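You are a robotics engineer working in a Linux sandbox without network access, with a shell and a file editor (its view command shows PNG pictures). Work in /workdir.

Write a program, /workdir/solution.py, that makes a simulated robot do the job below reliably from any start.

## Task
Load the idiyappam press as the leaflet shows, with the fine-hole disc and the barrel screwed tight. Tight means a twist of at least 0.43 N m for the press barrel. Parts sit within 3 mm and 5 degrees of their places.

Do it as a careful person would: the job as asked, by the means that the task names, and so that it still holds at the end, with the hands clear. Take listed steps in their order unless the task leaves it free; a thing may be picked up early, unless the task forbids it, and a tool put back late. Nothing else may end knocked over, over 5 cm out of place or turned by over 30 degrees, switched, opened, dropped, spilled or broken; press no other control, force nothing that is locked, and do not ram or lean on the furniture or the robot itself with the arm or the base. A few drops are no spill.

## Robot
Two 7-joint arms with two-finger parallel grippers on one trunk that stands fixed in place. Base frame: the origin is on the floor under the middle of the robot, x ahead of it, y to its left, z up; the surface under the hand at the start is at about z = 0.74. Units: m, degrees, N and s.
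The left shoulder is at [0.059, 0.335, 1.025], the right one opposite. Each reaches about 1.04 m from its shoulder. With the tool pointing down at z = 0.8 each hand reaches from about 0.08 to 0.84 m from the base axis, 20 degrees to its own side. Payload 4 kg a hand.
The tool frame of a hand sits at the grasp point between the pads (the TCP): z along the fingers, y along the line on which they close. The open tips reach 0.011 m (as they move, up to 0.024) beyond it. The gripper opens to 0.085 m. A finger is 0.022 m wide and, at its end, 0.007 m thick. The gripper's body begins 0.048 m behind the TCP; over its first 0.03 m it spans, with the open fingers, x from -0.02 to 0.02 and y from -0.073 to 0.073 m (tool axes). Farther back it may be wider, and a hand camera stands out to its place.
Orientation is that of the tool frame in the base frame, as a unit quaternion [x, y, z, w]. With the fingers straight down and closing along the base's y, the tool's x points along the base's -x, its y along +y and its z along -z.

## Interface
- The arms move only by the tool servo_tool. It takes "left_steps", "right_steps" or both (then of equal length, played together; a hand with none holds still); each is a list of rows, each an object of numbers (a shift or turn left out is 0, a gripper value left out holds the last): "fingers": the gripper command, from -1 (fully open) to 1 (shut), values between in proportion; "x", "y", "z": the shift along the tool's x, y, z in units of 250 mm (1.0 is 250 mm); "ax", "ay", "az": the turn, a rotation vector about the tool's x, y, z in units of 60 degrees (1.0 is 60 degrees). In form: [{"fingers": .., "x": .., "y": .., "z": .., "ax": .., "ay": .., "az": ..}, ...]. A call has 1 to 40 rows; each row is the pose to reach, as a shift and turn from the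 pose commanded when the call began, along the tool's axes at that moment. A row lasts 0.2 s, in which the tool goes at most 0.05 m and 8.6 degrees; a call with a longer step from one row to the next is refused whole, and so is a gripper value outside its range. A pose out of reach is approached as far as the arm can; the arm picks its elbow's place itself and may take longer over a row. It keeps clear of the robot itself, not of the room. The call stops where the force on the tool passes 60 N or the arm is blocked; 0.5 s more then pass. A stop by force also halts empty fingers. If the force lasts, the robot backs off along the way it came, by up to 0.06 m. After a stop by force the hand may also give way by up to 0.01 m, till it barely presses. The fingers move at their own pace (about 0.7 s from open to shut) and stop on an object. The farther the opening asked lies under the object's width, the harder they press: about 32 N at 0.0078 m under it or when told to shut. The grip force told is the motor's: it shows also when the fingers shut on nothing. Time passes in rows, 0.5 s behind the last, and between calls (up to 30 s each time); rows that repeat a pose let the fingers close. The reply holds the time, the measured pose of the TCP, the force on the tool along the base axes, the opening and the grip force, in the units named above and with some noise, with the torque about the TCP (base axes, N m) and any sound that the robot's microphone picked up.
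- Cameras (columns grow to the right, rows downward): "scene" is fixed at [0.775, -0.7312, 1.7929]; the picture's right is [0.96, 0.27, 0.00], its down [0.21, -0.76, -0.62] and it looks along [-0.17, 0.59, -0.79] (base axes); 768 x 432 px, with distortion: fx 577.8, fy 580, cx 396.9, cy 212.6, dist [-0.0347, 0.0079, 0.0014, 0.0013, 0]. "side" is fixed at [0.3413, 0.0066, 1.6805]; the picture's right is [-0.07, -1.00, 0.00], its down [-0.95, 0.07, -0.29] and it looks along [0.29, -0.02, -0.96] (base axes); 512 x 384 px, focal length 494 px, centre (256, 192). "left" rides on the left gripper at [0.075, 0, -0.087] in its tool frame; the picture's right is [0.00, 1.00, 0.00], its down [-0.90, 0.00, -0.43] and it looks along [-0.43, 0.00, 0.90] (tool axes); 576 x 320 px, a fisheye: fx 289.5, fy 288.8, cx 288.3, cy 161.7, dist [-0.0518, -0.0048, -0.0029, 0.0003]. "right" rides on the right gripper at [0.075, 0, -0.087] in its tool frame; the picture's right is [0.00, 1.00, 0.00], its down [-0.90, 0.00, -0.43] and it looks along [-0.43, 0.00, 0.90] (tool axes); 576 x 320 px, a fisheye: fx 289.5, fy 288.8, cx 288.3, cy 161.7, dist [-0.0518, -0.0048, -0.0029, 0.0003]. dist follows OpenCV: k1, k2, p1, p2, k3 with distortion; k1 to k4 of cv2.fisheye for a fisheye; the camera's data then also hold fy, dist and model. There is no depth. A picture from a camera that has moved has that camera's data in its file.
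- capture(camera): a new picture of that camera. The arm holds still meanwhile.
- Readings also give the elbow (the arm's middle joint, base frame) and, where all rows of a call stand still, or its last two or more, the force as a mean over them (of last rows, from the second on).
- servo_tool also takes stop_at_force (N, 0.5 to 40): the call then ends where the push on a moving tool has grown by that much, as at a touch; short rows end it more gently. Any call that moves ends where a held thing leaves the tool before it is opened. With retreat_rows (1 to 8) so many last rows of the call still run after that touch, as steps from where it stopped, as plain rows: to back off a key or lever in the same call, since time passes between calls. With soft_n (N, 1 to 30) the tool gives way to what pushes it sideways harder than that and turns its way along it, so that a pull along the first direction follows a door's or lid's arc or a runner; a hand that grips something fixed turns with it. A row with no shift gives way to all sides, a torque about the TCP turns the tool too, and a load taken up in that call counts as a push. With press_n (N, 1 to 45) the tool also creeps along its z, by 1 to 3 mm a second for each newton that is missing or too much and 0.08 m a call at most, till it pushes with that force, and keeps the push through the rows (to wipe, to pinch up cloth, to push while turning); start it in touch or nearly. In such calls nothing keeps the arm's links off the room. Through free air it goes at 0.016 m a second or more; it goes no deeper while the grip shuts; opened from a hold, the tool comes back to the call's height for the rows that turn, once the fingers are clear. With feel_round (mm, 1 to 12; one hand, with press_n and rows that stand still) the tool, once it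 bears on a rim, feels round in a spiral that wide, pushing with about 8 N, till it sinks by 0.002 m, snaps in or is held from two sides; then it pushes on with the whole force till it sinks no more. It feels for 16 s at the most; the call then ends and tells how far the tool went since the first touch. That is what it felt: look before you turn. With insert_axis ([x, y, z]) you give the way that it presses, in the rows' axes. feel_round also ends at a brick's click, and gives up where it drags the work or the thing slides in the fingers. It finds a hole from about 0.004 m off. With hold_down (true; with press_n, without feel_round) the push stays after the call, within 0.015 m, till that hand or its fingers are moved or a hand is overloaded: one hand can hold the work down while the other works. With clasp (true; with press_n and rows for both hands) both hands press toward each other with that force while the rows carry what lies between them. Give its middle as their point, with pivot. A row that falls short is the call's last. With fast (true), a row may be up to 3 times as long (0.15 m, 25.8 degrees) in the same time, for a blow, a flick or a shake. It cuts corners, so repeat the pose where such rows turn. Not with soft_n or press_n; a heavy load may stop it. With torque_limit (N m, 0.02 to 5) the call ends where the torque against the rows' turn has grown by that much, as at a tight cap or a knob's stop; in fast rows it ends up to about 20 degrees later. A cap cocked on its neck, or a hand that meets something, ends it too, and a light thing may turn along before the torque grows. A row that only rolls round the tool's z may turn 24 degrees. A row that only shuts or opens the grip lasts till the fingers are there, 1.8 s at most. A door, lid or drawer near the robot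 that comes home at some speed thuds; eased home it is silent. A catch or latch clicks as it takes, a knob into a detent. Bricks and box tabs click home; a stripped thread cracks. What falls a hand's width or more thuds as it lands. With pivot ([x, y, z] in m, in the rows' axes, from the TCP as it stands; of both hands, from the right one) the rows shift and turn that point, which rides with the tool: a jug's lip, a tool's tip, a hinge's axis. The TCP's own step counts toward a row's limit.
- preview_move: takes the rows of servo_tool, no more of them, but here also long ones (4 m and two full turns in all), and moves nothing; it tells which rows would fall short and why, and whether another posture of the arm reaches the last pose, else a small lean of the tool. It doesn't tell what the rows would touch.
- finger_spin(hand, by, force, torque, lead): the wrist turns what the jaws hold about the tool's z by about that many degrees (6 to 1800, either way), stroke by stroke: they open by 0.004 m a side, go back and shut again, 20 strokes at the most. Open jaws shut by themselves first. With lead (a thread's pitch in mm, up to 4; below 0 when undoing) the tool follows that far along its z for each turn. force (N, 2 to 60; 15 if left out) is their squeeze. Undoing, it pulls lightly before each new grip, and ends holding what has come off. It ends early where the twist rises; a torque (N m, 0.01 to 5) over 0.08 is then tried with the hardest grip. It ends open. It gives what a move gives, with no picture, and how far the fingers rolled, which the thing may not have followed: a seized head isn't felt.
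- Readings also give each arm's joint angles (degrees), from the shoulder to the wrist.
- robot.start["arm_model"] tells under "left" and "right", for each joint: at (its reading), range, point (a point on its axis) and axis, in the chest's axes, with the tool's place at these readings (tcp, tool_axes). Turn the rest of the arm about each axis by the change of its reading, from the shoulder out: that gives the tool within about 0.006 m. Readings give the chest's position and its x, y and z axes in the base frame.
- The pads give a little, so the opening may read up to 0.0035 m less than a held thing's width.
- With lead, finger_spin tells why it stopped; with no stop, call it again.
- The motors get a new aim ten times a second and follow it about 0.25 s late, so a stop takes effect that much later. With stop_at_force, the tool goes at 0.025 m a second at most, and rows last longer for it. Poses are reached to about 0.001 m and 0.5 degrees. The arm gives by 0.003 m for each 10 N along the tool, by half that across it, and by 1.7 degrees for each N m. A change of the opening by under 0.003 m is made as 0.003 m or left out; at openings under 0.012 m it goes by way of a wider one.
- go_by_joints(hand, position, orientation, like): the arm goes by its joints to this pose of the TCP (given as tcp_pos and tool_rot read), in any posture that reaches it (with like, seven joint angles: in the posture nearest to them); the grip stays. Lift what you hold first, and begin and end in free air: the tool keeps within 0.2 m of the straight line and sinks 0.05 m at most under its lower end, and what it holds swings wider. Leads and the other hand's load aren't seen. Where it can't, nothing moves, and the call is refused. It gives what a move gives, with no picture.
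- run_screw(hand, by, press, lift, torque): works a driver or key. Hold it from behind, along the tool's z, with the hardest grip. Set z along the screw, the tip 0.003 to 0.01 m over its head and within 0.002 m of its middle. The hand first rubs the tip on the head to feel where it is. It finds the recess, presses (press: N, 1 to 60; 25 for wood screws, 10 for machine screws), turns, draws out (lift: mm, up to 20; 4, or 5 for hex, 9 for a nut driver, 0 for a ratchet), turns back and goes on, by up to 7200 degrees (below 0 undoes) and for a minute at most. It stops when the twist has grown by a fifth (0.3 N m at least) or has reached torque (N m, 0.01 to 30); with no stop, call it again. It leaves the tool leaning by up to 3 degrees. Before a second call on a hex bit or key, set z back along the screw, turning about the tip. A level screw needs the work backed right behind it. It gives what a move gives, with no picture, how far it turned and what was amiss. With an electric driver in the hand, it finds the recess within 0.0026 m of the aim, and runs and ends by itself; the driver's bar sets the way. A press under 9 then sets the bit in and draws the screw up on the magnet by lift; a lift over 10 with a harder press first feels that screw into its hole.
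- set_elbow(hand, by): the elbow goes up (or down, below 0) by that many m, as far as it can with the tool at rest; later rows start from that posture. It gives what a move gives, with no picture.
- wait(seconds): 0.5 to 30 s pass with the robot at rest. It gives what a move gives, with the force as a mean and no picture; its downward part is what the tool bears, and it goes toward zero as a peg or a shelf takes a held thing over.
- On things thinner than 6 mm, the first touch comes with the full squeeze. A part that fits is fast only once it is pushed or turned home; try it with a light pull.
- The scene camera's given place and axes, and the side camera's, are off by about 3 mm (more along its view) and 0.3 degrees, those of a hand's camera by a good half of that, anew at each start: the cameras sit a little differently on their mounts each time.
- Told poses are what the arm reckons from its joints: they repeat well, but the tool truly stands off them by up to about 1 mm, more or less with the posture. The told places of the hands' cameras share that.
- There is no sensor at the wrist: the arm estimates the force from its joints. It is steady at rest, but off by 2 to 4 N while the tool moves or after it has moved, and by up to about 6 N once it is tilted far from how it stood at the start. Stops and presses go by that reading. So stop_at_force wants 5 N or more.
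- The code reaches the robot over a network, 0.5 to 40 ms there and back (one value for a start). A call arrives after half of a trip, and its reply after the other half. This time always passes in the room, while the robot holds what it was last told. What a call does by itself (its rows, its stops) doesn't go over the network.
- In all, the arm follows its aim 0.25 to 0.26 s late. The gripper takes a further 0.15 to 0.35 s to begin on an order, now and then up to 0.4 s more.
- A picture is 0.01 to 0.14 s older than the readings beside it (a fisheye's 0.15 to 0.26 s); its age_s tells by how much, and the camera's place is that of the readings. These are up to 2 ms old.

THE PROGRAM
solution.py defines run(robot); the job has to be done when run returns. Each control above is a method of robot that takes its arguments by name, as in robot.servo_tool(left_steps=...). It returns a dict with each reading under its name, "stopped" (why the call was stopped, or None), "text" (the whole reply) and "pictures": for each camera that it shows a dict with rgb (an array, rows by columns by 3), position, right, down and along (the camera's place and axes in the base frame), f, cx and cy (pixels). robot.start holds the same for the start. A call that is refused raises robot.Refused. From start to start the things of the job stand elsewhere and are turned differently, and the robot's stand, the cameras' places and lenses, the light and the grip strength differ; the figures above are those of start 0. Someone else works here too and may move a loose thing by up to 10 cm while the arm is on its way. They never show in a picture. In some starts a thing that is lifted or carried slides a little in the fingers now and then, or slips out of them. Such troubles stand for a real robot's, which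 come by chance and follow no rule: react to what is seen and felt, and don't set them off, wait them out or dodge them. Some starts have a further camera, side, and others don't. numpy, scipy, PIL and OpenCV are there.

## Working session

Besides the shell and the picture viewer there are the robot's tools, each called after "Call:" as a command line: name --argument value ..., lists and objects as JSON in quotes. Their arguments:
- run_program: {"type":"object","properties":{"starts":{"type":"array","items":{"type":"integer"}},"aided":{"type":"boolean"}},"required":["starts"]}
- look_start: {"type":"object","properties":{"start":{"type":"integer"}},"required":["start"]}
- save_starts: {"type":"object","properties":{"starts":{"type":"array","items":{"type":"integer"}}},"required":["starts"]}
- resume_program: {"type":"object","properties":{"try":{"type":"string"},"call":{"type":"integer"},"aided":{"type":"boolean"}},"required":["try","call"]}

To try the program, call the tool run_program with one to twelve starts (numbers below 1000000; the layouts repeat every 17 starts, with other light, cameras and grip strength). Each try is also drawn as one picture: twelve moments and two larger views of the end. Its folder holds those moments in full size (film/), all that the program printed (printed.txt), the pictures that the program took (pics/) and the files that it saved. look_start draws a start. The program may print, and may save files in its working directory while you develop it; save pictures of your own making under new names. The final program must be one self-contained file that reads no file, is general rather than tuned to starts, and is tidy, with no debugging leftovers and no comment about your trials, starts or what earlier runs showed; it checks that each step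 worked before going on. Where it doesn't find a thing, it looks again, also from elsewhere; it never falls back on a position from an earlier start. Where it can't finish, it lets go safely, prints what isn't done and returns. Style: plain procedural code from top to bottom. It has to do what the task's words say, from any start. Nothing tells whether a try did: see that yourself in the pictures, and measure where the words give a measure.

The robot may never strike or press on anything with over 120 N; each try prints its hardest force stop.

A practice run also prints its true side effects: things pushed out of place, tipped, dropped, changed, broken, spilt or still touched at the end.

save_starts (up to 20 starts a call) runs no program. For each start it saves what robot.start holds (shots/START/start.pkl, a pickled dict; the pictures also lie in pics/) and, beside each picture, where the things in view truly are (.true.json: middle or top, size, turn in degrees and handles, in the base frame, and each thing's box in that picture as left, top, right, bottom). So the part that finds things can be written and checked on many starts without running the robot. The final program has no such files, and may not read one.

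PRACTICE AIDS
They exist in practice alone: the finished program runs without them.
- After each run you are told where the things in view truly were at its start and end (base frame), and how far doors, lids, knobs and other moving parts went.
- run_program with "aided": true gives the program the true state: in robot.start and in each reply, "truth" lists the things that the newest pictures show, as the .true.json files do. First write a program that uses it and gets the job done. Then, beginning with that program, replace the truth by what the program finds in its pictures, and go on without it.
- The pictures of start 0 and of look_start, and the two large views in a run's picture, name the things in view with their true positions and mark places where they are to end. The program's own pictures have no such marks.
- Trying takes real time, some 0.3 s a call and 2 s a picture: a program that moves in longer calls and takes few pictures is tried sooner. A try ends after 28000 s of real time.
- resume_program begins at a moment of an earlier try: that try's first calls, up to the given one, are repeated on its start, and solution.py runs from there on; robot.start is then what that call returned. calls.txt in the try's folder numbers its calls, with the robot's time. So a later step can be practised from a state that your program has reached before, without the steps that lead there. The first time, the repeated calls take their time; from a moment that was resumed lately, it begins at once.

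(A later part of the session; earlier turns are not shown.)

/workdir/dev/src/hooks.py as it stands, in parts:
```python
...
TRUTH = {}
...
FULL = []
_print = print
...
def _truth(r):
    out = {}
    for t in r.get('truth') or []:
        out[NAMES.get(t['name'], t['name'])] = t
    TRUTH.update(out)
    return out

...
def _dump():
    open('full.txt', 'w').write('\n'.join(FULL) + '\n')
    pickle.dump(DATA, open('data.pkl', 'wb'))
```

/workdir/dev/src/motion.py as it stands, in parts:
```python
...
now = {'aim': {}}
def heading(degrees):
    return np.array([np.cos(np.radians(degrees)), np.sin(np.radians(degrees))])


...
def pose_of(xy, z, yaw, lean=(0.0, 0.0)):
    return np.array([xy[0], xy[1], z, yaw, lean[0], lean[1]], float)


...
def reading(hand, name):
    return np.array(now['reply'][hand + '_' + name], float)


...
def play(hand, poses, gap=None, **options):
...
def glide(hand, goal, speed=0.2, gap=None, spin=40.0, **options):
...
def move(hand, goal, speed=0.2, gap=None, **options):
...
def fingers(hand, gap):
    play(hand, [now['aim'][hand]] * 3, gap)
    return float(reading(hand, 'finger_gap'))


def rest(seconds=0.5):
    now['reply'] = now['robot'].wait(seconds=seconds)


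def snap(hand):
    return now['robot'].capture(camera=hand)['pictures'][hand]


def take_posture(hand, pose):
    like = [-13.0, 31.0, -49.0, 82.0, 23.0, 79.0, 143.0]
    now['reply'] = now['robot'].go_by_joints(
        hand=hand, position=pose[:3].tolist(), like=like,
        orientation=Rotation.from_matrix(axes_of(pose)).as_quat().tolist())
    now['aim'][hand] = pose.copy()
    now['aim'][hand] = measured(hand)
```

```bash
cd /workdir; cat > dev/src/exp.py <<'EOF'
def T(part): return np.array(TRUTH[part]['centre'])
def run(robot):
    now['robot'] = robot; now['reply'] = robot.start; _truth(robot.start)
    hand = 'right'
    take_posture('right', pose_of((0.55, -0.17), 1.0, 0)); now['aim']['left'] = pose_of((0, 0), 0, 0)
    fingers(hand, 0); strength = float(reading(hand, 'grip_force')); fingers(hand, 0.07)
    snap(hand)
    for k in range(3):
        move(hand, pose_of(T('dough'), 0.835, -30)); snap(hand)
    move(hand, pose_of(T('dough'), 0.795, -30))
    def c(g): return 1 - 2 * g / 0.085
    def rd(): return '%.1f:%.1f' % (reading(hand, 'finger_gap') * 1000, reading(hand, 'grip_force'))
    wide = 0.044
    fingers(hand, wide)
    for g in (0.0355, 0.0345, 0.0335):
        out = []; bad = 0
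        for rep in range(25):
            t0 = now['reply']['clock']
            now['reply'] = robot.servo_tool(right_steps=[{'fingers': c(g)}])
            s = '%.1f/%s' % (now['reply']['clock'] - t0, rd())
            rest(0.5); s += '>' + rd()
            f = reading(hand, 'grip_force')
            out.append(s)
            if f < 0.3: bad += 1
            if bad > 2: break
            now['reply'] = robot.servo_tool(right_steps=[{'fingers': c(wide)}])
            if abs(reading(hand, 'finger_gap') - wide) > 0.001: out.append('(open %s)' % rd()); rest(0.5)
        FULL.append('g %.1f strength %.0f ' % (g * 1000, strength) + ' '.join(out))
        if bad > 2: break
    _dump()
EOF
cat dev/src/motion.py dev/src/hooks.py dev/src/exp.py > solution.py
```

```text
(no output)
```

Call:
run_program --starts '[0,21,13]' --aided true

```text
start 0: the program ran to its end; ended at 34 s after 30 calls; force stops 0; side effects: press dough is still touched; picture: runs/023_start0/film.png
truly, at the start (base frame, m): press ring middle [0.661, 0.002, 0.751], turned -84.0 degrees; fine-hole disc middle [0.603, 0.219, 0.757], turned -95.0 degrees; dough roll middle [0.621, -0.192, 0.77], turned -91.0 degrees; press plunger middle [0.72, -0.233, 0.795], turned -91.0 degrees; press barrel middle [0.707, 0.21, 0.791], turned -95.0 degrees; star disc middle [0.609, 0.289, 0.757], turned -95.0 degrees; slot disc middle [0.597, 0.149, 0.757], turned -95.0 degrees; blue tray middle [0.657, 0.214, 0.748], turned -95.0 degrees; green tray middle [0.675, -0.232, 0.745], turned -91.0 degrees
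truly, at the end (base frame, m): press ring middle [0.661, 0.002, 0.751], turned -84.0 degrees; fine-hole disc middle [0.603, 0.219, 0.757], turned -95.0 degrees; dough roll middle [0.621, -0.192, 0.77], turned -92.0 degrees; press plunger middle [0.72, -0.233, 0.795], turned -91.0 degrees; press barrel middle [0.707, 0.21, 0.791], turned -95.0 degrees; green tray middle [0.675, -0.232, 0.745], turned -91.0 degrees; leaflet middle [0.918, -0.028, 0.873], turned -91.0 degrees; star disc middle [0.609, 0.289, 0.757], turned -95.0 degrees; slot disc middle [0.597, 0.149, 0.757], turned -95.0 degrees; blue tray middle [0.657, 0.214, 0.748], turned -95.0 degrees

start 21: the program ran to its end; ended at 68 s after 63 calls; force stops 0; side effects: none; picture: runs/023_start21/film.png
truly, at the start (base frame, m): press ring middle [0.645, 0.004, 0.751], turned -89.0 degrees; fine-hole disc middle [0.602, 0.178, 0.757], turned -80.0 degrees; dough roll middle [0.603, -0.19, 0.77], turned -88.0 degrees; press plunger middle [0.704, -0.226, 0.795], turned -88.0 degrees; press barrel middle [0.705, 0.195, 0.791], turned -80.0 degrees; slot disc middle [0.614, 0.109, 0.757], turned -80.0 degrees; star disc middle [0.59, 0.247, 0.757], turned -80.0 degrees; blue tray middle [0.656, 0.187, 0.748], turned -80.0 degrees; green tray middle [0.659, -0.228, 0.745], turned -88.0 degrees
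truly, at the end (base frame, m): press ring middle [0.645, 0.004, 0.751], turned -89.0 degrees; fine-hole disc middle [0.602, 0.178, 0.757], turned -80.0 degrees; dough roll middle [0.603, -0.189, 0.77], turned -91.0 degrees; press plunger middle [0.704, -0.226, 0.795], turned -88.0 degrees; press barrel middle [0.705, 0.195, 0.791], turned -80.0 degrees; green tray middle [0.659, -0.228, 0.745], turned -88.0 degrees; slot disc middle [0.614, 0.109, 0.757], turned -80.0 degrees; star disc middle [0.59, 0.247, 0.757], turned -80.0 degrees; blue tray middle [0.656, 0.187, 0.748], turned -80.0 degrees; leaflet middle [0.904, -0.029, 0.873], turned -88.0 degrees

start 13: the program ran to its end; ended at 259 s after 237 calls; force stops 0; side effects: press dough broken; picture: runs/023_start13/film.png
truly, at the start (base frame, m): press ring middle [0.633, -0.03, 0.751], turned -75.0 degrees; fine-hole disc middle [0.604, 0.21, 0.757], turned -94.0 degrees; dough roll middle [0.607, -0.187, 0.77], turned -99.0 degrees; press plunger middle [0.699, -0.242, 0.795], turned -99.0 degrees; press barrel middle [0.709, 0.202, 0.791], turned -94.0 degrees; green tray middle [0.655, -0.235, 0.745], turned -99.0 degrees; star disc middle [0.61, 0.28, 0.757], turned -94.0 degrees; slot disc middle [0.599, 0.14, 0.757], turned -94.0 degrees; blue tray middle [0.659, 0.206, 0.748], turned -94.0 degrees
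truly, at the end (base frame, m): press ring middle [0.633, -0.03, 0.751], turned -75.0 degrees; fine-hole disc middle [0.604, 0.21, 0.757], turned -94.0 degrees; dough roll middle [0.608, -0.187, 0.77], turned -93.0 degrees; press plunger middle [0.699, -0.242, 0.795], turned -99.0 degrees; press barrel middle [0.709, 0.202, 0.791], turned -94.0 degrees; green tray middle [0.655, -0.235, 0.745], turned -99.0 degrees; star disc middle [0.61, 0.28, 0.757], turned -94.0 degrees; slot disc middle [0.599, 0.14, 0.757], turned -94.0 degrees; leaflet middle [0.904, -0.008, 0.873], turned -92.0 degrees; blue tray middle [0.659, 0.206, 0.748], turned -94.0 degrees
```

```bash
cd /workdir/runs; for s in 023_*; do echo $s; grep "^g " $s/full.txt; done
```

```text
023_start0
g 35.5 strength 26 2.2/39.2:1.5>35.6:1.0 1.1/36.0:0.8>36.0:1.1 0.9/34.4:6.9>36.0:1.0 2.0/36.0:0.0>36.0:0.0 1.1/36.0:0.5>36.0:0.0 1.1/36.0:0.1>36.0:0.1
023_start13
g 35.5 strength 20 1.1/35.9:1.5>35.9:0.9 1.9/35.5:1.1>35.5:0.6 1.1/33.1:17.4>35.5:1.3 1.2/35.9:0.6>35.9:0.4 1.9/35.5:0.1>35.5:0.5 1.1/35.9:0.7>35.9:0.5 1.9/35.9:0.0>36.3:1.2 1.1/35.5:0.5>35.5:0.6 1.1/35.9:0.7>35.5:0.8 1.1/35.9:0.5>35.9:0.6 1.1/32.8:13.9>35.5:1.3 0.9/35.9:0.7>35.9:0.7 0.9/31.6:11.3>35.9:0.8 1.1/36.3:1.0>36.3:1.1 1.1/35.9:1.2>35.9:0.8 1.1/36.3:0.5>36.3:1.2 1.1/35.9:1.4>35.9:1.1 1.1/36.3:1.2>36.3:1.1 1.1/35.9:1.1>35.9:1.3 1.1/36.3:0.6>36.3:0.9 1.2/35.9:1.2>35.9:1.6 1.1/36.3:0.9>36.3:1.0 1.1/35.9:0.6>35.9:0.3 1.2/36.3:1.3>36.3:1.3 1.1/35.9:1.1>35.9:1.1
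g 34.5 strength 20 1.1/34.3:1.7>33.9:1.1 1.0/34.3:2.5>33.9:1.0 1.3/33.9:2.0>33.9:1.9 0.9/34.3:2.4>33.9:2.1 1.3/34.3:2.5>33.9:1.3 0.9/33.9:7.0>34.7:1.1 1.8/34.7:0.6>34.7:1.1 1.1/31.2:14.9>34.7:0.7 1.1/35.1:0.3>35.1:0.7 1.8/34.7:0.4>34.7:0.6 1.1/32.4:14.1>34.7:0.4 1.2/34.7:0.7>34.7:0.7 0.9/35.1:0.5>35.1:0.3 1.3/34.7:1.2>34.7:0.6 1.1/35.1:0.8>35.1:1.1 1.1/34.3:1.0>34.3:0.2 1.1/35.1:1.2>34.7:0.4 1.2/35.1:0.9>35.1:0.9 1.1/34.7:1.1>34.7:1.0 1.1/35.1:1.1>35.1:0.7 1.2/34.3:0.8>34.3:0.2 1.1/34.7:0.5>34.7:0.7 1.1/35.1:0.7>35.1:0.5 1.2/34.7:0.4>34.7:1.1 0.9/35.1:0.8>35.1:0.8
g 33.5 strength 20 1.3/33.1:1.7>32.8:1.5 1.3/33.1:1.8>33.1:1.2 1.1/33.5:1.9>33.1:1.2 1.1/33.1:1.8>33.1:2.0 1.3/32.8:2.1>32.8:1.4 1.3/33.1:1.6>32.8:1.7 1.3/33.1:2.2>32.8:2.1 1.3/33.1:2.0>33.1:1.2 1.9/33.5:1.1>33.5:0.9 1.1/33.9:1.4>33.9:0.5 1.1/33.5:1.3>33.5:0.9 1.1/33.9:1.1>33.9:0.6 1.1/33.5:1.2>33.5:1.4 0.9/33.9:1.2>33.9:0.9 1.1/33.5:1.3>33.5:1.4 1.1/33.9:1.3>33.9:0.4 1.3/33.1:1.9>32.8:1.0 1.1/33.1:7.9>33.9:0.5 1.8/33.9:0.0>33.9:1.3 1.7/33.9:0.0>33.9:1.3 1.8/33.9:0.0>33.9:1.5 1.1/33.5:1.3>33.5:0.9 1.2/33.9:1.1>33.9:1.6 1.1/33.5:0.7>33.5:0.9 1.1/33.9:1.1>33.9:1.1
023_start21
g 35.5 strength 34 1.3/34.3:1.5>34.8:1.3 0.9/36.0:0.6>36.0:1.3 1.1/34.8:2.8>34.3:1.3 1.1/35.5:1.1>35.5:1.2 1.1/34.3:1.8>34.3:1.0 1.1/36.0:0.5>36.0:0.9 1.3/34.3:1.4>34.3:1.4 1.1/35.5:0.9>35.5:1.1 1.2/34.3:2.1>34.3:1.7 0.9/35.5:1.4>35.5:0.9 0.9/36.0:0.4>36.0:0.6 1.3/34.3:1.6>34.3:1.9 1.1/35.5:0.5>35.5:1.1 1.2/35.5:0.8>35.5:0.9 1.8/36.0:0.0>36.0:0.1 1.1/36.0:0.1>36.0:0.0 1.1/36.0:0.0>36.0:0.1
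```

```bash
cd /workdir; cat > dev/src/exp.py <<'EOF'
def T(part): return np.array(TRUTH[part]['centre'])
def run(robot):
    now['robot'] = robot; now['reply'] = robot.start; _truth(robot.start)
    hand = 'right'
    take_posture('right', pose_of((0.55, -0.17), 1.0, 0)); now['aim']['left'] = pose_of((0, 0), 0, 0)
    fingers(hand, 0); strength = float(reading(hand, 'grip_force')); fingers(hand, 0.07)
    snap(hand)
    for k in range(3):
        move(hand, pose_of(T('dough'), 0.835, -30)); snap(hand)
    def rd(): return '%.1f:%.1f' % (reading(hand, 'finger_gap') * 1000, reading(hand, 'grip_force'))
    for g, e in ((0.0345, 0), (0.0335, 0), (0.0335, 0.001), (0.0335, 0.002)):
        fingers(hand, g); s = 'g %.1f e %.0f: %s |' % (g * 1000, e * 1000, rd())
        xy = T('dough')[:2] + e * heading(60)
        move(hand, pose_of(xy, 0.824, -30)); f0 = reading(hand, 'contact_force')[2]
        for z in (0.818, 0.815, 0.812, 0.806, 0.797):
            glide(hand, pose_of(xy, z, -30), 0.015)
            s += ' %s/F%.1f/z%.0f/t%s' % (rd(), reading(hand, 'contact_force')[2] - f0, T('dough')[2] * 1000, TRUTH['dough']['tilt'])
        snap(hand, 'wedged')
        move(hand, pose_of(xy, 0.827, -30), 0.05); rest(2)
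        s += ' | up %s z%.0f t%s' % (rd(), T('dough')[2] * 1000, TRUTH['dough']['tilt'])
        snap(hand, 'held dough')
        move(hand, pose_of(xy, 0.798, -30), 0.05); fingers(hand, 0.05)
        move(hand, pose_of(xy, 0.835, -30))
        _print(s)
    _dump()
EOF
cat dev/src/motion.py dev/src/hooks.py dev/src/exp.py > solution.py
```

```text
(no output)
```

Call:
run_program --starts '[0,21]' --aided true

```text
start 0: the program ran to its end; ended at 78 s after 67 calls; force stops 0; side effects: press dough broken; picture: runs/024_start0/film.png
truly, at the start (base frame, m): press ring middle [0.661, 0.002, 0.751], turned -84.0 degrees; fine-hole disc middle [0.603, 0.219, 0.757], turned -95.0 degrees; dough roll middle [0.621, -0.192, 0.77], turned -91.0 degrees; press plunger middle [0.72, -0.233, 0.795], turned -91.0 degrees; press barrel middle [0.707, 0.21, 0.791], turned -95.0 degrees; star disc middle [0.609, 0.289, 0.757], turned -95.0 degrees; slot disc middle [0.597, 0.149, 0.757], turned -95.0 degrees; blue tray middle [0.657, 0.214, 0.748], turned -95.0 degrees; green tray middle [0.675, -0.232, 0.745], turned -91.0 degrees
truly, at the end (base frame, m): press ring middle [0.661, 0.002, 0.751], turned -84.0 degrees; fine-hole disc middle [0.603, 0.219, 0.757], turned -95.0 degrees; dough roll middle [0.624, -0.189, 0.77], turned -93.0 degrees; press plunger middle [0.72, -0.233, 0.795], turned -91.0 degrees; press barrel middle [0.707, 0.21, 0.791], turned -95.0 degrees; green tray middle [0.675, -0.232, 0.745], turned -91.0 degrees; leaflet middle [0.918, -0.028, 0.873], turned -91.0 degrees; star disc middle [0.609, 0.289, 0.757], turned -95.0 degrees; slot disc middle [0.597, 0.149, 0.757], turned -95.0 degrees; blue tray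 middle [0.657, 0.214, 0.748], turned -95.0 degrees
g 34.5 e 0: 34.4:0.0 | 34.0:0.1/F-1.2/z770/t0 34.4:0.1/F-0.1/z770/t0 34.8:1.4/F2.0/z770/t0 34.8:2.1/F2.1/z770/t0 34.8:1.8/F1.5/z770/t0 | up 34.8:1.6 z800 t0
g 33.5 e 0: 33.6:0.1 | 33.6:0.1/F-0.3/z770/t0 33.6:0.2/F0.0/z770/t0 34.0:0.9/F1.4/z769/t0 34.4:1.8/F4.9/z767/t1 34.4:1.6/F2.5/z770/t1 | up 34.0:1.3 z799 t1
g 33.5 e 1: 34.0:0.1 | 34.0:0.0/F1.2/z770/t0 34.0:0.3/F2.4/z770/t0 34.4:1.2/F3.1/z769/t1 34.0:1.6/F3.6/z770/t0 34.4:2.3/F2.8/z770/t0 | up 34.0:0.1 z770 t0
g 33.5 e 2: 33.2:0.0 | 33.2:0.0/F-1.7/z770/t0 33.2:0.3/F-0.1/z769/t1 33.2:0.2/F-1.3/z770/t0 33.6:1.5/F-1.1/z770/t0 33.6:1.0/F0.6/z770/t0 | up 33.2:0.1 z770 t0

start 21: the program ran to its end; ended at 76 s after 67 calls; force stops 0; side effects: none; picture: runs/024_start21/film.png
truly, at the start (base frame, m): press ring middle [0.645, 0.004, 0.751], turned -89.0 degrees; fine-hole disc middle [0.602, 0.178, 0.757], turned -80.0 degrees; dough roll middle [0.603, -0.19, 0.77], turned -88.0 degrees; press plunger middle [0.704, -0.226, 0.795], turned -88.0 degrees; press barrel middle [0.705, 0.195, 0.791], turned -80.0 degrees; slot disc middle [0.614, 0.109, 0.757], turned -80.0 degrees; star disc middle [0.59, 0.247, 0.757], turned -80.0 degrees; blue tray middle [0.656, 0.187, 0.748], turned -80.0 degrees; green tray middle [0.659, -0.228, 0.745], turned -88.0 degrees
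truly, at the end (base frame, m): press ring middle [0.645, 0.004, 0.751], turned -89.0 degrees; fine-hole disc middle [0.602, 0.178, 0.757], turned -80.0 degrees; dough roll middle [0.605, -0.184, 0.77], turned -93.0 degrees; press plunger middle [0.704, -0.226, 0.795], turned -88.0 degrees; press barrel middle [0.705, 0.195, 0.791], turned -80.0 degrees; green tray middle [0.659, -0.228, 0.745], turned -88.0 degrees; slot disc middle [0.614, 0.109, 0.757], turned -80.0 degrees; star disc middle [0.59, 0.247, 0.757], turned -80.0 degrees; blue tray middle [0.656, 0.187, 0.748], turned -80.0 degrees; leaflet middle [0.904, -0.029, 0.873], turned -88.0 degrees
g 34.5 e 0: 34.0:0.1 | 34.0:0.0/F0.0/z770/t0 34.0:0.1/F0.1/z770/t0 34.3:0.3/F1.5/z770/t0 34.8:2.7/F1.3/z769/t1 34.8:2.2/F1.0/z770/t0 | up 34.3:1.0 z797 t1
g 33.5 e 0: 33.7:0.1 | 33.7:0.2/F0.2/z770/t0 33.7:0.0/F1.5/z770/t0 33.7:1.0/F3.2/z769/t0 34.3:2.2/F5.6/z768/t0 34.0:2.1/F3.1/z770/t1 | up 34.0:1.6 z799 t1
    52.7 R aim [ 0.6025 -0.1871  0.797 ] [-30.   0.   0.] err [0.5 0.  3.4] [-0.1 -0.1 -0.1] gap 0.0325 2.7 F [-0.3, 1.9, 2.8] Mz -0.04 j7 113.5  STOP stopped in row 4 (right hand): the held thing left the tool; the commanded pose is now the measured one 
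g 33.5 e 1: 34.0:0.1 | 34.0:0.1/F-0.6/z770/t0 34.0:0.3/F-0.2/z770/t0 34.0:0.3/F1.6/z769/t1 35.2:5.1/F-0.3/z769/t0 32.5:2.7/F0.3/z770/t0 | up 32.5:2.7 z797 t0
    69.5 R aim [ 0.604  -0.1843  0.827 ] [-30.   0.   0.] err [  0.4   0.1 -21.9] [-0.1  0.   0. ] gap 0.034 1.8 F [-1.4, 1.7, -1.0] Mz -0.09 j7 113.4  STOP stopped in row 1 (right hand): the held thing left the tool; the commanded pose is now the measured one 
g 33.5 e 2: 33.7:0.0 | 33.7:0.1/F0.5/z770/t0 33.7:0.7/F1.0/z770/t0 33.7:0.2/F1.7/z769/t1 34.3:2.4/F4.2/z768/t1 34.3:3.4/F3.2/z769/t1 | up 34.0:1.3 z776 t1
```

```bash
cd /workdir; cat > dev/src/exp.py <<'EOF'
def T(part): return np.array(TRUTH[part]['centre'])
def run(robot):
    now['robot'] = robot; now['reply'] = robot.start; _truth(robot.start)
    hand = 'right'
    take_posture('right', pose_of((0.55, -0.17), 1.0, 0)); now['aim']['left'] = pose_of((0, 0), 0, 0)
    fingers(hand, 0); strength = float(reading(hand, 'grip_force')); fingers(hand, 0.07)
    snap(hand)
    for k in range(3):
        move(hand, pose_of(T('dough'), 0.835, -30)); snap(hand)
    move(hand, pose_of(T('dough'), 0.797, -30))
    def c(g): return 1 - 2 * g / 0.085
    def rd(): return '%.1f:%.1f' % (reading(hand, 'finger_gap') * 1000, reading(hand, 'grip_force'))
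    fingers(hand, 0.0423)
    out = []; bad = 0
    for rep in range(30):
        s = ''
        for g in (0.0405, 0.0375, 0.0345):
            t0 = now['reply']['clock']
            now['reply'] = robot.servo_tool(right_steps=[{'fingers': c(g)}])
            if g < 0.04 or now['reply']['clock'] - t0 > 1.45: s += '%.1f/%s,' % (now['reply']['clock'] - t0, rd())
        rest(0.5); s += '>' + rd()
        out.append(s)
        if reading(hand, 'grip_force') < 0.6: bad += 1
        if bad > 2: break
        now['reply'] = robot.servo_tool(right_steps=[{'fingers': c(0.0423)}])
        if abs(reading(hand, 'finger_gap') - 0.0423) > 0.001: out.append('(open %s)' % rd()); rest(0.5)
    FULL.append('g strength %.0f ' % (strength) + ' '.join(out))
    _dump()
EOF
cat dev/src/motion.py dev/src/hooks.py dev/src/exp.py > solution.py
```

```text
(no output)
```

Call:
run_program --starts '[0,21,13]' --aided true

```text
start 0: the program ran to its end; ended at 173 s after 162 calls; force stops 0; side effects: none; picture: runs/025_start0/film.png
truly, at the start (base frame, m): press ring middle [0.661, 0.002, 0.751], turned -84.0 degrees; fine-hole disc middle [0.603, 0.219, 0.757], turned -95.0 degrees; dough roll middle [0.621, -0.192, 0.77], turned -91.0 degrees; press plunger middle [0.72, -0.233, 0.795], turned -91.0 degrees; press barrel middle [0.707, 0.21, 0.791], turned -95.0 degrees; star disc middle [0.609, 0.289, 0.757], turned -95.0 degrees; slot disc middle [0.597, 0.149, 0.757], turned -95.0 degrees; blue tray middle [0.657, 0.214, 0.748], turned -95.0 degrees; green tray middle [0.675, -0.232, 0.745], turned -91.0 degrees
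truly, at the end (base frame, m): press ring middle [0.661, 0.002, 0.751], turned -84.0 degrees; fine-hole disc middle [0.603, 0.219, 0.757], turned -95.0 degrees; dough roll middle [0.621, -0.192, 0.77], turned -93.0 degrees; press plunger middle [0.72, -0.233, 0.795], turned -91.0 degrees; press barrel middle [0.707, 0.21, 0.791], turned -95.0 degrees; green tray middle [0.675, -0.232, 0.745], turned -91.0 degrees; leaflet middle [0.918, -0.028, 0.873], turned -91.0 degrees; star disc middle [0.609, 0.289, 0.757], turned -95.0 degrees; slot disc middle [0.597, 0.149, 0.757], turned -95.0 degrees; blue tray middle [0.657, 0.214, 0.748], turned -95.0 degrees

start 21: the program ran to its end; ended at 97 s after 91 calls; force stops 0; side effects: press dough broken; picture: runs/025_start21/film.png
truly, at the start (base frame, m): press ring middle [0.645, 0.004, 0.751], turned -89.0 degrees; fine-hole disc middle [0.602, 0.178, 0.757], turned -80.0 degrees; dough roll middle [0.603, -0.19, 0.77], turned -88.0 degrees; press plunger middle [0.704, -0.226, 0.795], turned -88.0 degrees; press barrel middle [0.705, 0.195, 0.791], turned -80.0 degrees; slot disc middle [0.614, 0.109, 0.757], turned -80.0 degrees; star disc middle [0.59, 0.247, 0.757], turned -80.0 degrees; blue tray middle [0.656, 0.187, 0.748], turned -80.0 degrees; green tray middle [0.659, -0.228, 0.745], turned -88.0 degrees
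truly, at the end (base frame, m): press ring middle [0.645, 0.004, 0.751], turned -89.0 degrees; fine-hole disc middle [0.602, 0.178, 0.757], turned -80.0 degrees; dough roll middle [0.603, -0.19, 0.77], turned -90.0 degrees; press plunger middle [0.704, -0.226, 0.795], turned -88.0 degrees; press barrel middle [0.705, 0.195, 0.791], turned -80.0 degrees; green tray middle [0.659, -0.228, 0.745], turned -88.0 degrees; slot disc middle [0.614, 0.109, 0.757], turned -80.0 degrees; star disc middle [0.59, 0.247, 0.757], turned -80.0 degrees; blue tray middle [0.656, 0.187, 0.748], turned -80.0 degrees; leaflet middle [0.904, -0.029, 0.873], turned -88.0 degrees

start 13: the program ran to its end; ended at 174 s after 162 calls; force stops 0; side effects: none; picture: runs/025_start13/film.png
truly, at the start (base frame, m): press ring middle [0.633, -0.03, 0.751], turned -75.0 degrees; fine-hole disc middle [0.604, 0.21, 0.757], turned -94.0 degrees; dough roll middle [0.607, -0.187, 0.77], turned -99.0 degrees; press plunger middle [0.699, -0.242, 0.795], turned -99.0 degrees; press barrel middle [0.709, 0.202, 0.791], turned -94.0 degrees; green tray middle [0.655, -0.235, 0.745], turned -99.0 degrees; star disc middle [0.61, 0.28, 0.757], turned -94.0 degrees; slot disc middle [0.599, 0.14, 0.757], turned -94.0 degrees; blue tray middle [0.659, 0.206, 0.748], turned -94.0 degrees
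truly, at the end (base frame, m): press ring middle [0.633, -0.03, 0.751], turned -75.0 degrees; fine-hole disc middle [0.604, 0.21, 0.757], turned -94.0 degrees; dough roll middle [0.606, -0.188, 0.77], turned -95.0 degrees; press plunger middle [0.699, -0.242, 0.795], turned -99.0 degrees; press barrel middle [0.709, 0.202, 0.791], turned -94.0 degrees; green tray middle [0.655, -0.235, 0.745], turned -99.0 degrees; star disc middle [0.61, 0.28, 0.757], turned -94.0 degrees; slot disc middle [0.599, 0.14, 0.757], turned -94.0 degrees; leaflet middle [0.904, -0.008, 0.873], turned -92.0 degrees; blue tray middle [0.659, 0.206, 0.748], turned -94.0 degrees
```

```bash
cd /workdir/runs; for s in 025_*; do echo $s; grep "^g " $s/full.txt; done
```

```text
025_start0
g strength 24 1.1/37.2:0.0,1.3/34.8:1.0,>34.8:0.9 1.2/36.8:0.6,1.1/34.4:1.7,>34.4:1.9 0.9/37.2:0.1,1.3/34.8:1.0,>34.8:0.9 1.2/37.2:0.8,0.9/34.4:1.9,>34.4:1.1 1.3/36.8:0.5,0.9/34.4:1.9,>34.4:1.7 1.1/37.2:0.3,1.1/34.8:1.4,>34.8:0.7 1.3/37.2:0.4,0.9/34.4:1.3,>34.4:0.9 1.1/37.2:0.1,1.2/34.8:1.4,>34.8:1.0 1.3/37.2:0.5,0.9/34.4:2.5,>34.4:1.5 1.4/36.8:1.0,1.1/34.4:1.6,>34.4:1.4 1.1/37.2:0.1,1.3/34.4:1.3,>34.8:1.3 1.2/36.8:1.4,0.9/34.4:1.7,>34.4:1.3 1.0/37.2:0.1,1.2/34.8:0.8,>34.8:1.2 1.2/36.8:0.6,1.1/34.4:1.4,>34.4:1.0 1.2/37.2:0.0,1.2/34.8:0.6,>34.8:1.6 1.2/37.2:1.2,1.2/34.4:1.3,>34.4:1.4 1.3/36.8:0.7,1.1/34.4:1.8,>34.4:1.3 1.1/37.2:0.0,1.3/34.4:0.8,>34.8:1.4 1.2/36.8:1.3,1.1/34.4:1.2,>34.4:1.6 0.9/37.2:0.1,1.3/34.8:1.5,>34.4:0.9 1.2/37.2:1.0,1.1/34.4:1.4,>34.4:1.4 1.0/37.2:0.1,1.2/34.8:1.0,>34.8:0.9 1.2/36.8:0.4,1.1/34.4:1.8,>34.4:1.0 1.0/37.2:0.1,1.2/34.8:1.2,>34.8:1.1 1.2/37.2:0.9,1.0/34.4:1.8,>34.4:0.8 0.7/39.2:0.0,1.1/34.8:1.5,>34.8:0.7 1.2/36.8:0.5,1.0/34.4:1.1,>34.4:0.9 0.9/37.2:0.1,1.2/34.8:1.7,>34.8:1.0 1.2/36.8:0.6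,1.0/34.4:1.6,>34.4:0.9 0.9/37.2:0.1,1.2/34.8:0.9,>34.8:1.2
025_start13
g strength 20 1.3/36.7:0.3,0.9/34.3:2.4,>34.3:2.4 0.9/37.4:0.2,1.1/34.3:1.6,>34.3:1.3 0.9/37.4:0.6,1.8/35.1:0.5,>35.1:0.2 1.1/37.8:0.0,1.2/33.9:1.8,>33.9:1.3 1.2/36.7:0.1,1.2/34.3:2.0,>34.3:0.9 0.9/37.1:0.1,1.2/34.7:0.8,>34.7:0.8 1.3/36.7:0.2,1.2/34.3:1.1,>34.3:1.3 1.1/37.1:0.2,1.3/34.7:0.6,>34.7:1.7 1.2/36.3:0.0,1.3/34.3:1.4,>33.9:1.2 0.9/37.1:0.1,1.2/34.7:1.2,>34.7:1.1 1.2/36.3:0.1,1.2/34.3:1.4,>33.9:1.4 1.1/37.1:0.0,1.2/34.7:1.4,>34.7:1.1 1.3/36.3:0.1,1.2/33.9:1.3,>33.9:0.9 1.1/37.1:0.0,1.3/34.7:1.6,>34.7:0.7 1.2/36.3:0.0,1.2/33.9:1.3,>33.9:0.8 0.9/37.8:0.1,1.2/33.9:1.4,>33.9:0.7 1.2/36.7:0.0,1.2/34.3:0.9,>34.3:1.0 1.1/37.1:0.0,1.3/34.7:1.0,>34.7:1.0 1.2/36.7:0.1,1.3/34.3:1.2,>34.3:0.8 0.9/37.1:0.1,1.2/34.7:1.1,>34.7:1.5 1.2/36.7:0.0,1.2/34.3:1.2,>34.3:0.8 1.3/37.1:0.1,1.2/34.7:0.6,>34.7:0.8 1.3/36.7:0.0,1.2/34.3:1.6,>34.3:1.3 1.1/37.1:0.1,1.3/34.7:0.9,>34.7:1.1 1.2/36.7:0.0,1.2/34.3:1.3,>34.3:1.4 1.1/37.1:0.1,1.2/34.7:0.8,>34.7:1.0 1.3/36.3:0.1,1.2/33.9:1.1,>33.9:1.7 1.1/37.8:0.1,1.3/33.9:1.2,>33.9:0.9 1.2/36.7:0.2,1.3/34.3:1.0,>34.3:1.2 0.9/37.1:0.1,1.2/34.7:1.4,>34.7:0.6
025_start21
g strength 34 1.2/36.7:1.1,0.9/34.3:1.9,>34.3:1.4 1.1/37.2:0.5,1.0/34.0:1.6,>34.0:1.6 1.2/37.2:0.8,0.9/33.7:2.1,>33.7:2.4 1.3/36.7:1.2,0.9/34.3:1.7,>34.3:1.4 0.9/37.2:0.7,1.1/34.0:1.9,>34.0:2.1 1.2/37.2:1.5,1.1/33.7:2.0,>33.7:1.7 1.2/36.7:0.9,1.1/34.3:1.4,>34.3:1.8 1.1/37.2:0.1,1.1/34.0:2.0,>34.0:1.4 1.2/37.2:0.8,1.6/34.3:0.0,>34.8:0.8 1.2/36.7:0.1,1.3/34.0:1.4,>34.0:1.7 0.9/37.2:0.1,1.2/34.3:1.0,>34.3:0.7 1.1/37.2:0.1,1.2/34.8:1.2,>34.8:1.2 1.3/36.4:0.0,1.2/33.7:1.5,>33.7:0.9 1.2/36.7:0.0,1.2/34.0:1.1,>34.0:0.5 0.9/38.1:0.1,1.2/34.8:0.0,>34.8:0.0 1.0/38.1:0.1,1.2/34.8:0.0,>34.8:0.1
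```

```bash
cd /workdir; python3 - <<'EOF'
s=open('dev/src/exp.py').read()
a=s.index("    fingers(hand, 0.0423)"); b=s.index("    FULL.append")
s=s[:a]+'''    fingers(hand, 0.044)
    out = []; bad = 0
    for rep in range(45):
        t0 = now['reply']['clock']
        now['reply'] = robot.servo_tool(right_steps=[{'fingers': c(0.0330), 'z': -0.002}, {'fingers': c(0.0343), 'z': 0.0}])
        s = '%.1f/%s' % (now['reply']['clock'] - t0, rd())
        rest(0.5); s += '>' + rd()
        out.append(s)
        if reading(hand, 'grip_force') < 0.6: bad += 1
        if bad > 2: break
        now['reply'] = robot.servo_tool(right_steps=[{'fingers': c(0.044)}])
        if abs(reading(hand, 'finger_gap') - 0.044) > 0.001: out.append('(open %s)' % rd()); rest(0.5)
'''+s[b:]
open('dev/src/exp.py','w').write(s)
EOF
cat dev/src/motion.py dev/src/hooks.py dev/src/exp.py > solution.py
```

```text
(no output)
```

Call:
run_program --starts '[0,21,13]' --aided true

```text
start 0: the program ran to its end; ended at 158 s after 135 calls; force stops 0; side effects: press dough is still touched; picture: runs/026_start0/film.png
truly, at the start (base frame, m): press ring middle [0.661, 0.002, 0.751], turned -84.0 degrees; fine-hole disc middle [0.603, 0.219, 0.757], turned -95.0 degrees; dough roll middle [0.621, -0.192, 0.77], turned -91.0 degrees; press plunger middle [0.72, -0.233, 0.795], turned -91.0 degrees; press barrel middle [0.707, 0.21, 0.791], turned -95.0 degrees; star disc middle [0.609, 0.289, 0.757], turned -95.0 degrees; slot disc middle [0.597, 0.149, 0.757], turned -95.0 degrees; blue tray middle [0.657, 0.214, 0.748], turned -95.0 degrees; green tray middle [0.675, -0.232, 0.745], turned -91.0 degrees
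truly, at the end (base frame, m): press ring middle [0.661, 0.002, 0.751], turned -84.0 degrees; fine-hole disc middle [0.603, 0.219, 0.757], turned -95.0 degrees; dough roll middle [0.632, -0.286, 0.77], turned -78.0 degrees; press plunger middle [0.72, -0.233, 0.795], turned -91.0 degrees; press barrel middle [0.707, 0.21, 0.791], turned -95.0 degrees; green tray middle [0.675, -0.232, 0.745], turned -91.0 degrees; star disc middle [0.609, 0.289, 0.757], turned -95.0 degrees; slot disc middle [0.597, 0.149, 0.757], turned -95.0 degrees; blue tray middle [0.657, 0.214, 0.748], turned -95.0 degrees; leaflet middle [0.918, -0.028, 0.873], turned -91.0 degrees

start 21: the program ran to its end; ended at 45 s after 39 calls; force stops 0; side effects: press dough broken; press dough is still touched; picture: runs/026_start21/film.png
truly, at the start (base frame, m): press ring middle [0.645, 0.004, 0.751], turned -89.0 degrees; fine-hole disc middle [0.602, 0.178, 0.757], turned -80.0 degrees; dough roll middle [0.603, -0.19, 0.77], turned -88.0 degrees; press plunger middle [0.704, -0.226, 0.795], turned -88.0 degrees; press barrel middle [0.705, 0.195, 0.791], turned -80.0 degrees; slot disc middle [0.614, 0.109, 0.757], turned -80.0 degrees; star disc middle [0.59, 0.247, 0.757], turned -80.0 degrees; blue tray middle [0.656, 0.187, 0.748], turned -80.0 degrees; green tray middle [0.659, -0.228, 0.745], turned -88.0 degrees
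truly, at the end (base frame, m): press ring middle [0.645, 0.004, 0.751], turned -89.0 degrees; fine-hole disc middle [0.602, 0.178, 0.757], turned -80.0 degrees; dough roll middle [0.602, -0.191, 0.77], turned -91.0 degrees; press plunger middle [0.704, -0.226, 0.795], turned -88.0 degrees; press barrel middle [0.705, 0.195, 0.791], turned -80.0 degrees; green tray middle [0.659, -0.228, 0.745], turned -88.0 degrees; slot disc middle [0.614, 0.109, 0.757], turned -80.0 degrees; star disc middle [0.59, 0.247, 0.757], turned -80.0 degrees; blue tray middle [0.656, 0.187, 0.748], turned -80.0 degrees; leaflet middle [0.904, -0.029, 0.873], turned -88.0 degrees

start 13: the program ran to its end; ended at 171 s after 147 calls; force stops 0; side effects: none; picture: runs/026_start13/film.png
truly, at the start (base frame, m): press ring middle [0.633, -0.03, 0.751], turned -75.0 degrees; fine-hole disc middle [0.604, 0.21, 0.757], turned -94.0 degrees; dough roll middle [0.607, -0.187, 0.77], turned -99.0 degrees; press plunger middle [0.699, -0.242, 0.795], turned -99.0 degrees; press barrel middle [0.709, 0.202, 0.791], turned -94.0 degrees; green tray middle [0.655, -0.235, 0.745], turned -99.0 degrees; star disc middle [0.61, 0.28, 0.757], turned -94.0 degrees; slot disc middle [0.599, 0.14, 0.757], turned -94.0 degrees; blue tray middle [0.659, 0.206, 0.748], turned -94.0 degrees
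truly, at the end (base frame, m): press ring middle [0.633, -0.03, 0.751], turned -75.0 degrees; fine-hole disc middle [0.604, 0.21, 0.757], turned -94.0 degrees; dough roll middle [0.608, -0.189, 0.77], turned -93.0 degrees; press plunger middle [0.699, -0.242, 0.795], turned -99.0 degrees; press barrel middle [0.709, 0.202, 0.791], turned -94.0 degrees; green tray middle [0.655, -0.235, 0.745], turned -99.0 degrees; star disc middle [0.61, 0.28, 0.757], turned -94.0 degrees; slot disc middle [0.599, 0.14, 0.757], turned -94.0 degrees; leaflet middle [0.904, -0.008, 0.873], turned -92.0 degrees; blue tray middle [0.659, 0.206, 0.748], turned -94.0 degrees
```

```bash
cd /workdir/runs; for s in 026_*; do echo $s; grep "^g " $s/full.txt; done
```

```text
026_start0
g strength 26 2.0/34.8:1.0>34.4:0.5 2.3/34.8:0.3>34.8:0.6 1.1/33.2:1.7>33.2:0.8 1.1/33.6:0.6>33.6:0.5 1.3/33.6:0.8>33.6:1.1 1.3/33.2:1.3>33.2:1.3 1.4/33.6:0.3>33.6:1.1 1.2/33.6:1.1>33.6:1.1 1.4/33.2:1.7>33.2:0.6 1.4/33.6:1.1>33.6:1.5 1.5/33.6:1.3>33.6:1.1 1.3/33.2:1.5>33.2:1.4 1.3/33.6:1.3>33.6:1.0 1.3/34.0:1.3>34.0:1.6 1.3/33.2:1.5>33.2:0.7 1.4/33.6:0.5>33.6:1.1 1.4/34.0:0.7>34.0:1.0 1.4/33.2:1.0>33.2:1.1 1.4/33.6:1.7>33.6:0.9 1.4/33.2:1.1>33.2:0.7 1.3/33.6:1.5>33.6:0.9 1.4/33.6:0.8>33.6:1.0 1.3/33.2:1.4>33.2:1.4 1.3/33.6:1.1>33.6:1.8 1.3/34.0:1.1>34.0:1.3 1.3/33.2:2.1>33.2:0.9 1.3/33.6:1.2>33.6:1.3 1.3/34.0:1.1>34.0:1.5 1.3/33.2:1.5>33.2:0.8 1.5/33.6:0.5>33.6:1.3 1.5/33.2:1.1>33.2:1.4 1.3/33.2:1.8>33.6:0.6 1.3/33.6:1.0>33.6:0.8 1.3/33.2:1.4>33.2:0.8 1.3/33.6:1.2>33.6:1.4 1.3/34.0:1.0>34.0:1.2 1.3/33.2:0.8>33.2:1.2 1.2/33.6:0.6>33.6:0.7 1.3/34.0:1.4>34.0:1.2 1.4/33.2:0.9>33.2:1.6 1.4/33.6:1.3>33.6:0.2
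026_start13
g strength 20 1.3/34.3:1.0>34.3:1.4 1.3/33.9:2.0>33.9:1.4 1.3/33.9:1.6>33.9:1.5 1.9/35.1:0.5>34.7:0.4 1.3/33.5:2.3>33.5:1.7 2.0/35.1:1.4>34.7:0.8 2.1/35.1:1.3>35.1:1.0 1.7/33.5:1.1>33.5:1.0 1.3/33.1:1.4>33.1:1.2 2.3/35.1:0.8>35.1:1.1 1.3/33.9:1.7>33.5:1.1 1.3/33.5:1.5>33.1:1.7 1.3/33.9:1.2>33.9:0.8 1.4/33.5:1.6>33.5:1.1 1.1/33.9:1.0>33.9:1.0 1.3/33.5:1.7>33.5:1.1 1.5/33.1:1.8>33.1:0.8 1.3/33.5:1.3>33.5:0.3 1.8/34.7:0.3>34.7:0.8 1.4/33.1:1.2>33.1:1.4 1.3/33.9:0.7>33.5:1.3 1.3/33.1:1.7>33.1:0.7 2.2/35.5:0.2>33.9:1.3 1.3/32.8:1.6>32.8:1.1 1.3/33.5:1.2>33.1:1.1 1.4/33.9:1.4>33.5:0.8 1.1/33.1:1.8>33.1:1.0 1.3/33.5:1.6>33.5:0.9 1.3/33.1:1.4>33.1:1.3 1.1/33.5:1.5>33.5:1.5 1.3/33.1:1.4>33.1:1.3 1.1/33.5:1.1>33.9:1.0 1.1/33.1:1.4>33.1:1.3 1.3/33.9:1.6>33.5:1.2 1.3/33.5:1.1>33.1:0.7 1.3/33.9:0.6>33.9:0.6 1.3/33.5:0.8>33.1:1.1 1.5/32.8:2.2>32.8:0.9 1.8/34.7:0.4>34.7:1.5 1.3/33.5:1.6>33.1:0.9 1.3/33.5:0.5>33.5:1.3 1.3/33.1:1.4>33.1:1.0 1.4/33.5:0.9>33.5:1.0 1.1/33.1:1.1>33.1:0.9 1.3/33.5:0.8>33.5:1.4
026_start21
g strength 30 1.3/33.7:2.3>33.7:2.5 1.3/33.2:2.7>33.2:2.5 2.3/33.7:7.0>32.0:3.4 1.7/34.3:0.0>34.3:0.5 2.0/34.8:0.0>34.8:0.2 1.3/32.8:0.9>32.8:0.9 1.5/33.2:1.0>33.2:1.0 1.4/33.2:1.2>33.2:0.9 1.3/33.7:0.2>33.7:0.3
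```

```bash
cd /workdir; python3 - <<'EOF'
s=open('dev/src/exp.py').read()
a=s.index("    move(hand, pose_of(T('dough'), 0.797, -30))"); b=s.index("    FULL.append")
s=s[:a]+'''    def c(g): return 1 - 2 * g / 0.085
    def rd(): return '%.1f:%.1f' % (reading(hand, 'finger_gap') * 1000, reading(hand, 'grip_force'))
    out = []; bad = 0
    for rep in range(18):
        e = (0, 0.0007, -0.0007)[rep % 3]
        xy = T('dough')[:2] + e * heading(60)
        move(hand, pose_of(xy, 0.822, -30), 0.1)
        play(hand, [now['aim'][hand]], 0.0335)
        g0 = reading(hand, 'finger_gap')
        play(hand, [now['aim'][hand]], 0.0346)
        s = '[%.1f %s' % (g0 * 1000, rd())
        t0 = now['reply']['clock']
        ok = glide(hand, pose_of(xy, 0.797, -30), 0.012); s += ' %.1f/%s' % (now['reply']['clock'] - t0, rd())
        ok = glide(hand, pose_of(xy, 0.807, -30), 0.02); s += ' %s z%.0f]' % (rd(), T('dough')[2] * 1000)
        if reading(hand, 'grip_force') < 0.6: bad += 1
        glide(hand, pose_of(xy, 0.798, -30), 0.03)
        play(hand, [now['aim'][hand]], 0.046)
        out.append(s)
        if bad > 2: break
'''+s[b:]
open('dev/src/exp.py','w').write(s)
EOF
cat dev/src/motion.py dev/src/hooks.py dev/src/exp.py > solution.py
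```

```text
(no output)
```

Call:
run_program --starts '[4,21,6]' --aided true

```text
start 4: the program ran to its end; ended at 181 s after 137 calls; force stops 0; side effects: none; picture: runs/027_start4/film.png
truly, at the start (base frame, m): press ring middle [0.645, 0.004, 0.751], turned -89.0 degrees; fine-hole disc middle [0.602, 0.178, 0.757], turned -80.0 degrees; dough roll middle [0.603, -0.19, 0.77], turned -88.0 degrees; press plunger middle [0.704, -0.226, 0.795], turned -88.0 degrees; press barrel middle [0.705, 0.196, 0.791], turned -80.0 degrees; star disc middle [0.59, 0.247, 0.757], turned -80.0 degrees; slot disc middle [0.614, 0.109, 0.757], turned -80.0 degrees; blue tray middle [0.656, 0.187, 0.748], turned -80.0 degrees; green tray middle [0.659, -0.228, 0.745], turned -88.0 degrees
truly, at the end (base frame, m): press ring middle [0.645, 0.004, 0.751], turned -89.0 degrees; fine-hole disc middle [0.602, 0.178, 0.757], turned -80.0 degrees; dough roll middle [0.6, -0.231, 0.769], turned -93.0 degrees; press plunger middle [0.704, -0.226, 0.795], turned -88.0 degrees; press barrel middle [0.705, 0.196, 0.791], turned -80.0 degrees; green tray middle [0.659, -0.228, 0.745], turned -88.0 degrees; star disc middle [0.59, 0.247, 0.757], turned -80.0 degrees; slot disc middle [0.614, 0.109, 0.757], turned -80.0 degrees; blue tray middle [0.656, 0.187, 0.748], turned -80.0 degrees; leaflet middle [0.904, -0.029, 0.873], turned -88.0 degrees

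start 21: the program ran to its end; ended at 180 s after 136 calls; force stops 0; side effects: none; picture: runs/027_start21/film.png
truly, at the start (base frame, m): press ring middle [0.645, 0.004, 0.751], turned -89.0 degrees; fine-hole disc middle [0.602, 0.178, 0.757], turned -80.0 degrees; dough roll middle [0.603, -0.19, 0.77], turned -88.0 degrees; press plunger middle [0.704, -0.226, 0.795], turned -88.0 degrees; press barrel middle [0.705, 0.195, 0.791], turned -80.0 degrees; slot disc middle [0.614, 0.109, 0.757], turned -80.0 degrees; star disc middle [0.59, 0.247, 0.757], turned -80.0 degrees; blue tray middle [0.656, 0.187, 0.748], turned -80.0 degrees; green tray middle [0.659, -0.228, 0.745], turned -88.0 degrees
truly, at the end (base frame, m): press ring middle [0.645, 0.004, 0.751], turned -89.0 degrees; fine-hole disc middle [0.602, 0.178, 0.757], turned -80.0 degrees; dough roll middle [0.6, -0.194, 0.769], turned -93.0 degrees; press plunger middle [0.704, -0.227, 0.795], turned -88.0 degrees; press barrel middle [0.705, 0.195, 0.791], turned -80.0 degrees; green tray middle [0.659, -0.228, 0.745], turned -88.0 degrees; slot disc middle [0.614, 0.109, 0.757], turned -80.0 degrees; star disc middle [0.59, 0.247, 0.757], turned -80.0 degrees; blue tray middle [0.656, 0.187, 0.748], turned -80.0 degrees; leaflet middle [0.904, -0.029, 0.873], turned -88.0 degrees

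start 6: the program ran to its end; ended at 184 s after 137 calls; force stops 0; side effects: none; picture: runs/027_start6/film.png
truly, at the start (base frame, m): press ring middle [0.711, -0.038, 0.751], turned -109.0 degrees; fine-hole disc middle [0.65, 0.216, 0.757], turned -105.0 degrees; dough roll middle [0.667, -0.18, 0.77], turned -93.0 degrees; press plunger middle [0.765, -0.226, 0.795], turned -93.0 degrees; press barrel middle [0.751, 0.189, 0.791], turned -105.0 degrees; slot disc middle [0.631, 0.148, 0.757], turned -105.0 degrees; star disc middle [0.668, 0.284, 0.757], turned -105.0 degrees; blue tray middle [0.703, 0.202, 0.748], turned -105.0 degrees; green tray middle [0.72, -0.224, 0.745], turned -93.0 degrees
truly, at the end (base frame, m): press ring middle [0.711, -0.038, 0.751], turned -109.0 degrees; fine-hole disc middle [0.65, 0.216, 0.757], turned -105.0 degrees; dough roll middle [0.671, -0.18, 0.769], turned -93.0 degrees; press plunger middle [0.765, -0.227, 0.795], turned -93.0 degrees; press barrel middle [0.751, 0.189, 0.791], turned -105.0 degrees; green tray middle [0.72, -0.224, 0.745], turned -93.0 degrees; slot disc middle [0.631, 0.148, 0.757], turned -105.0 degrees; star disc middle [0.668, 0.284, 0.757], turned -105.0 degrees; blue tray middle [0.703, 0.202, 0.748], turned -105.0 degrees; leaflet middle [0.981, 0.002, 0.873], turned -89.0 degrees
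```

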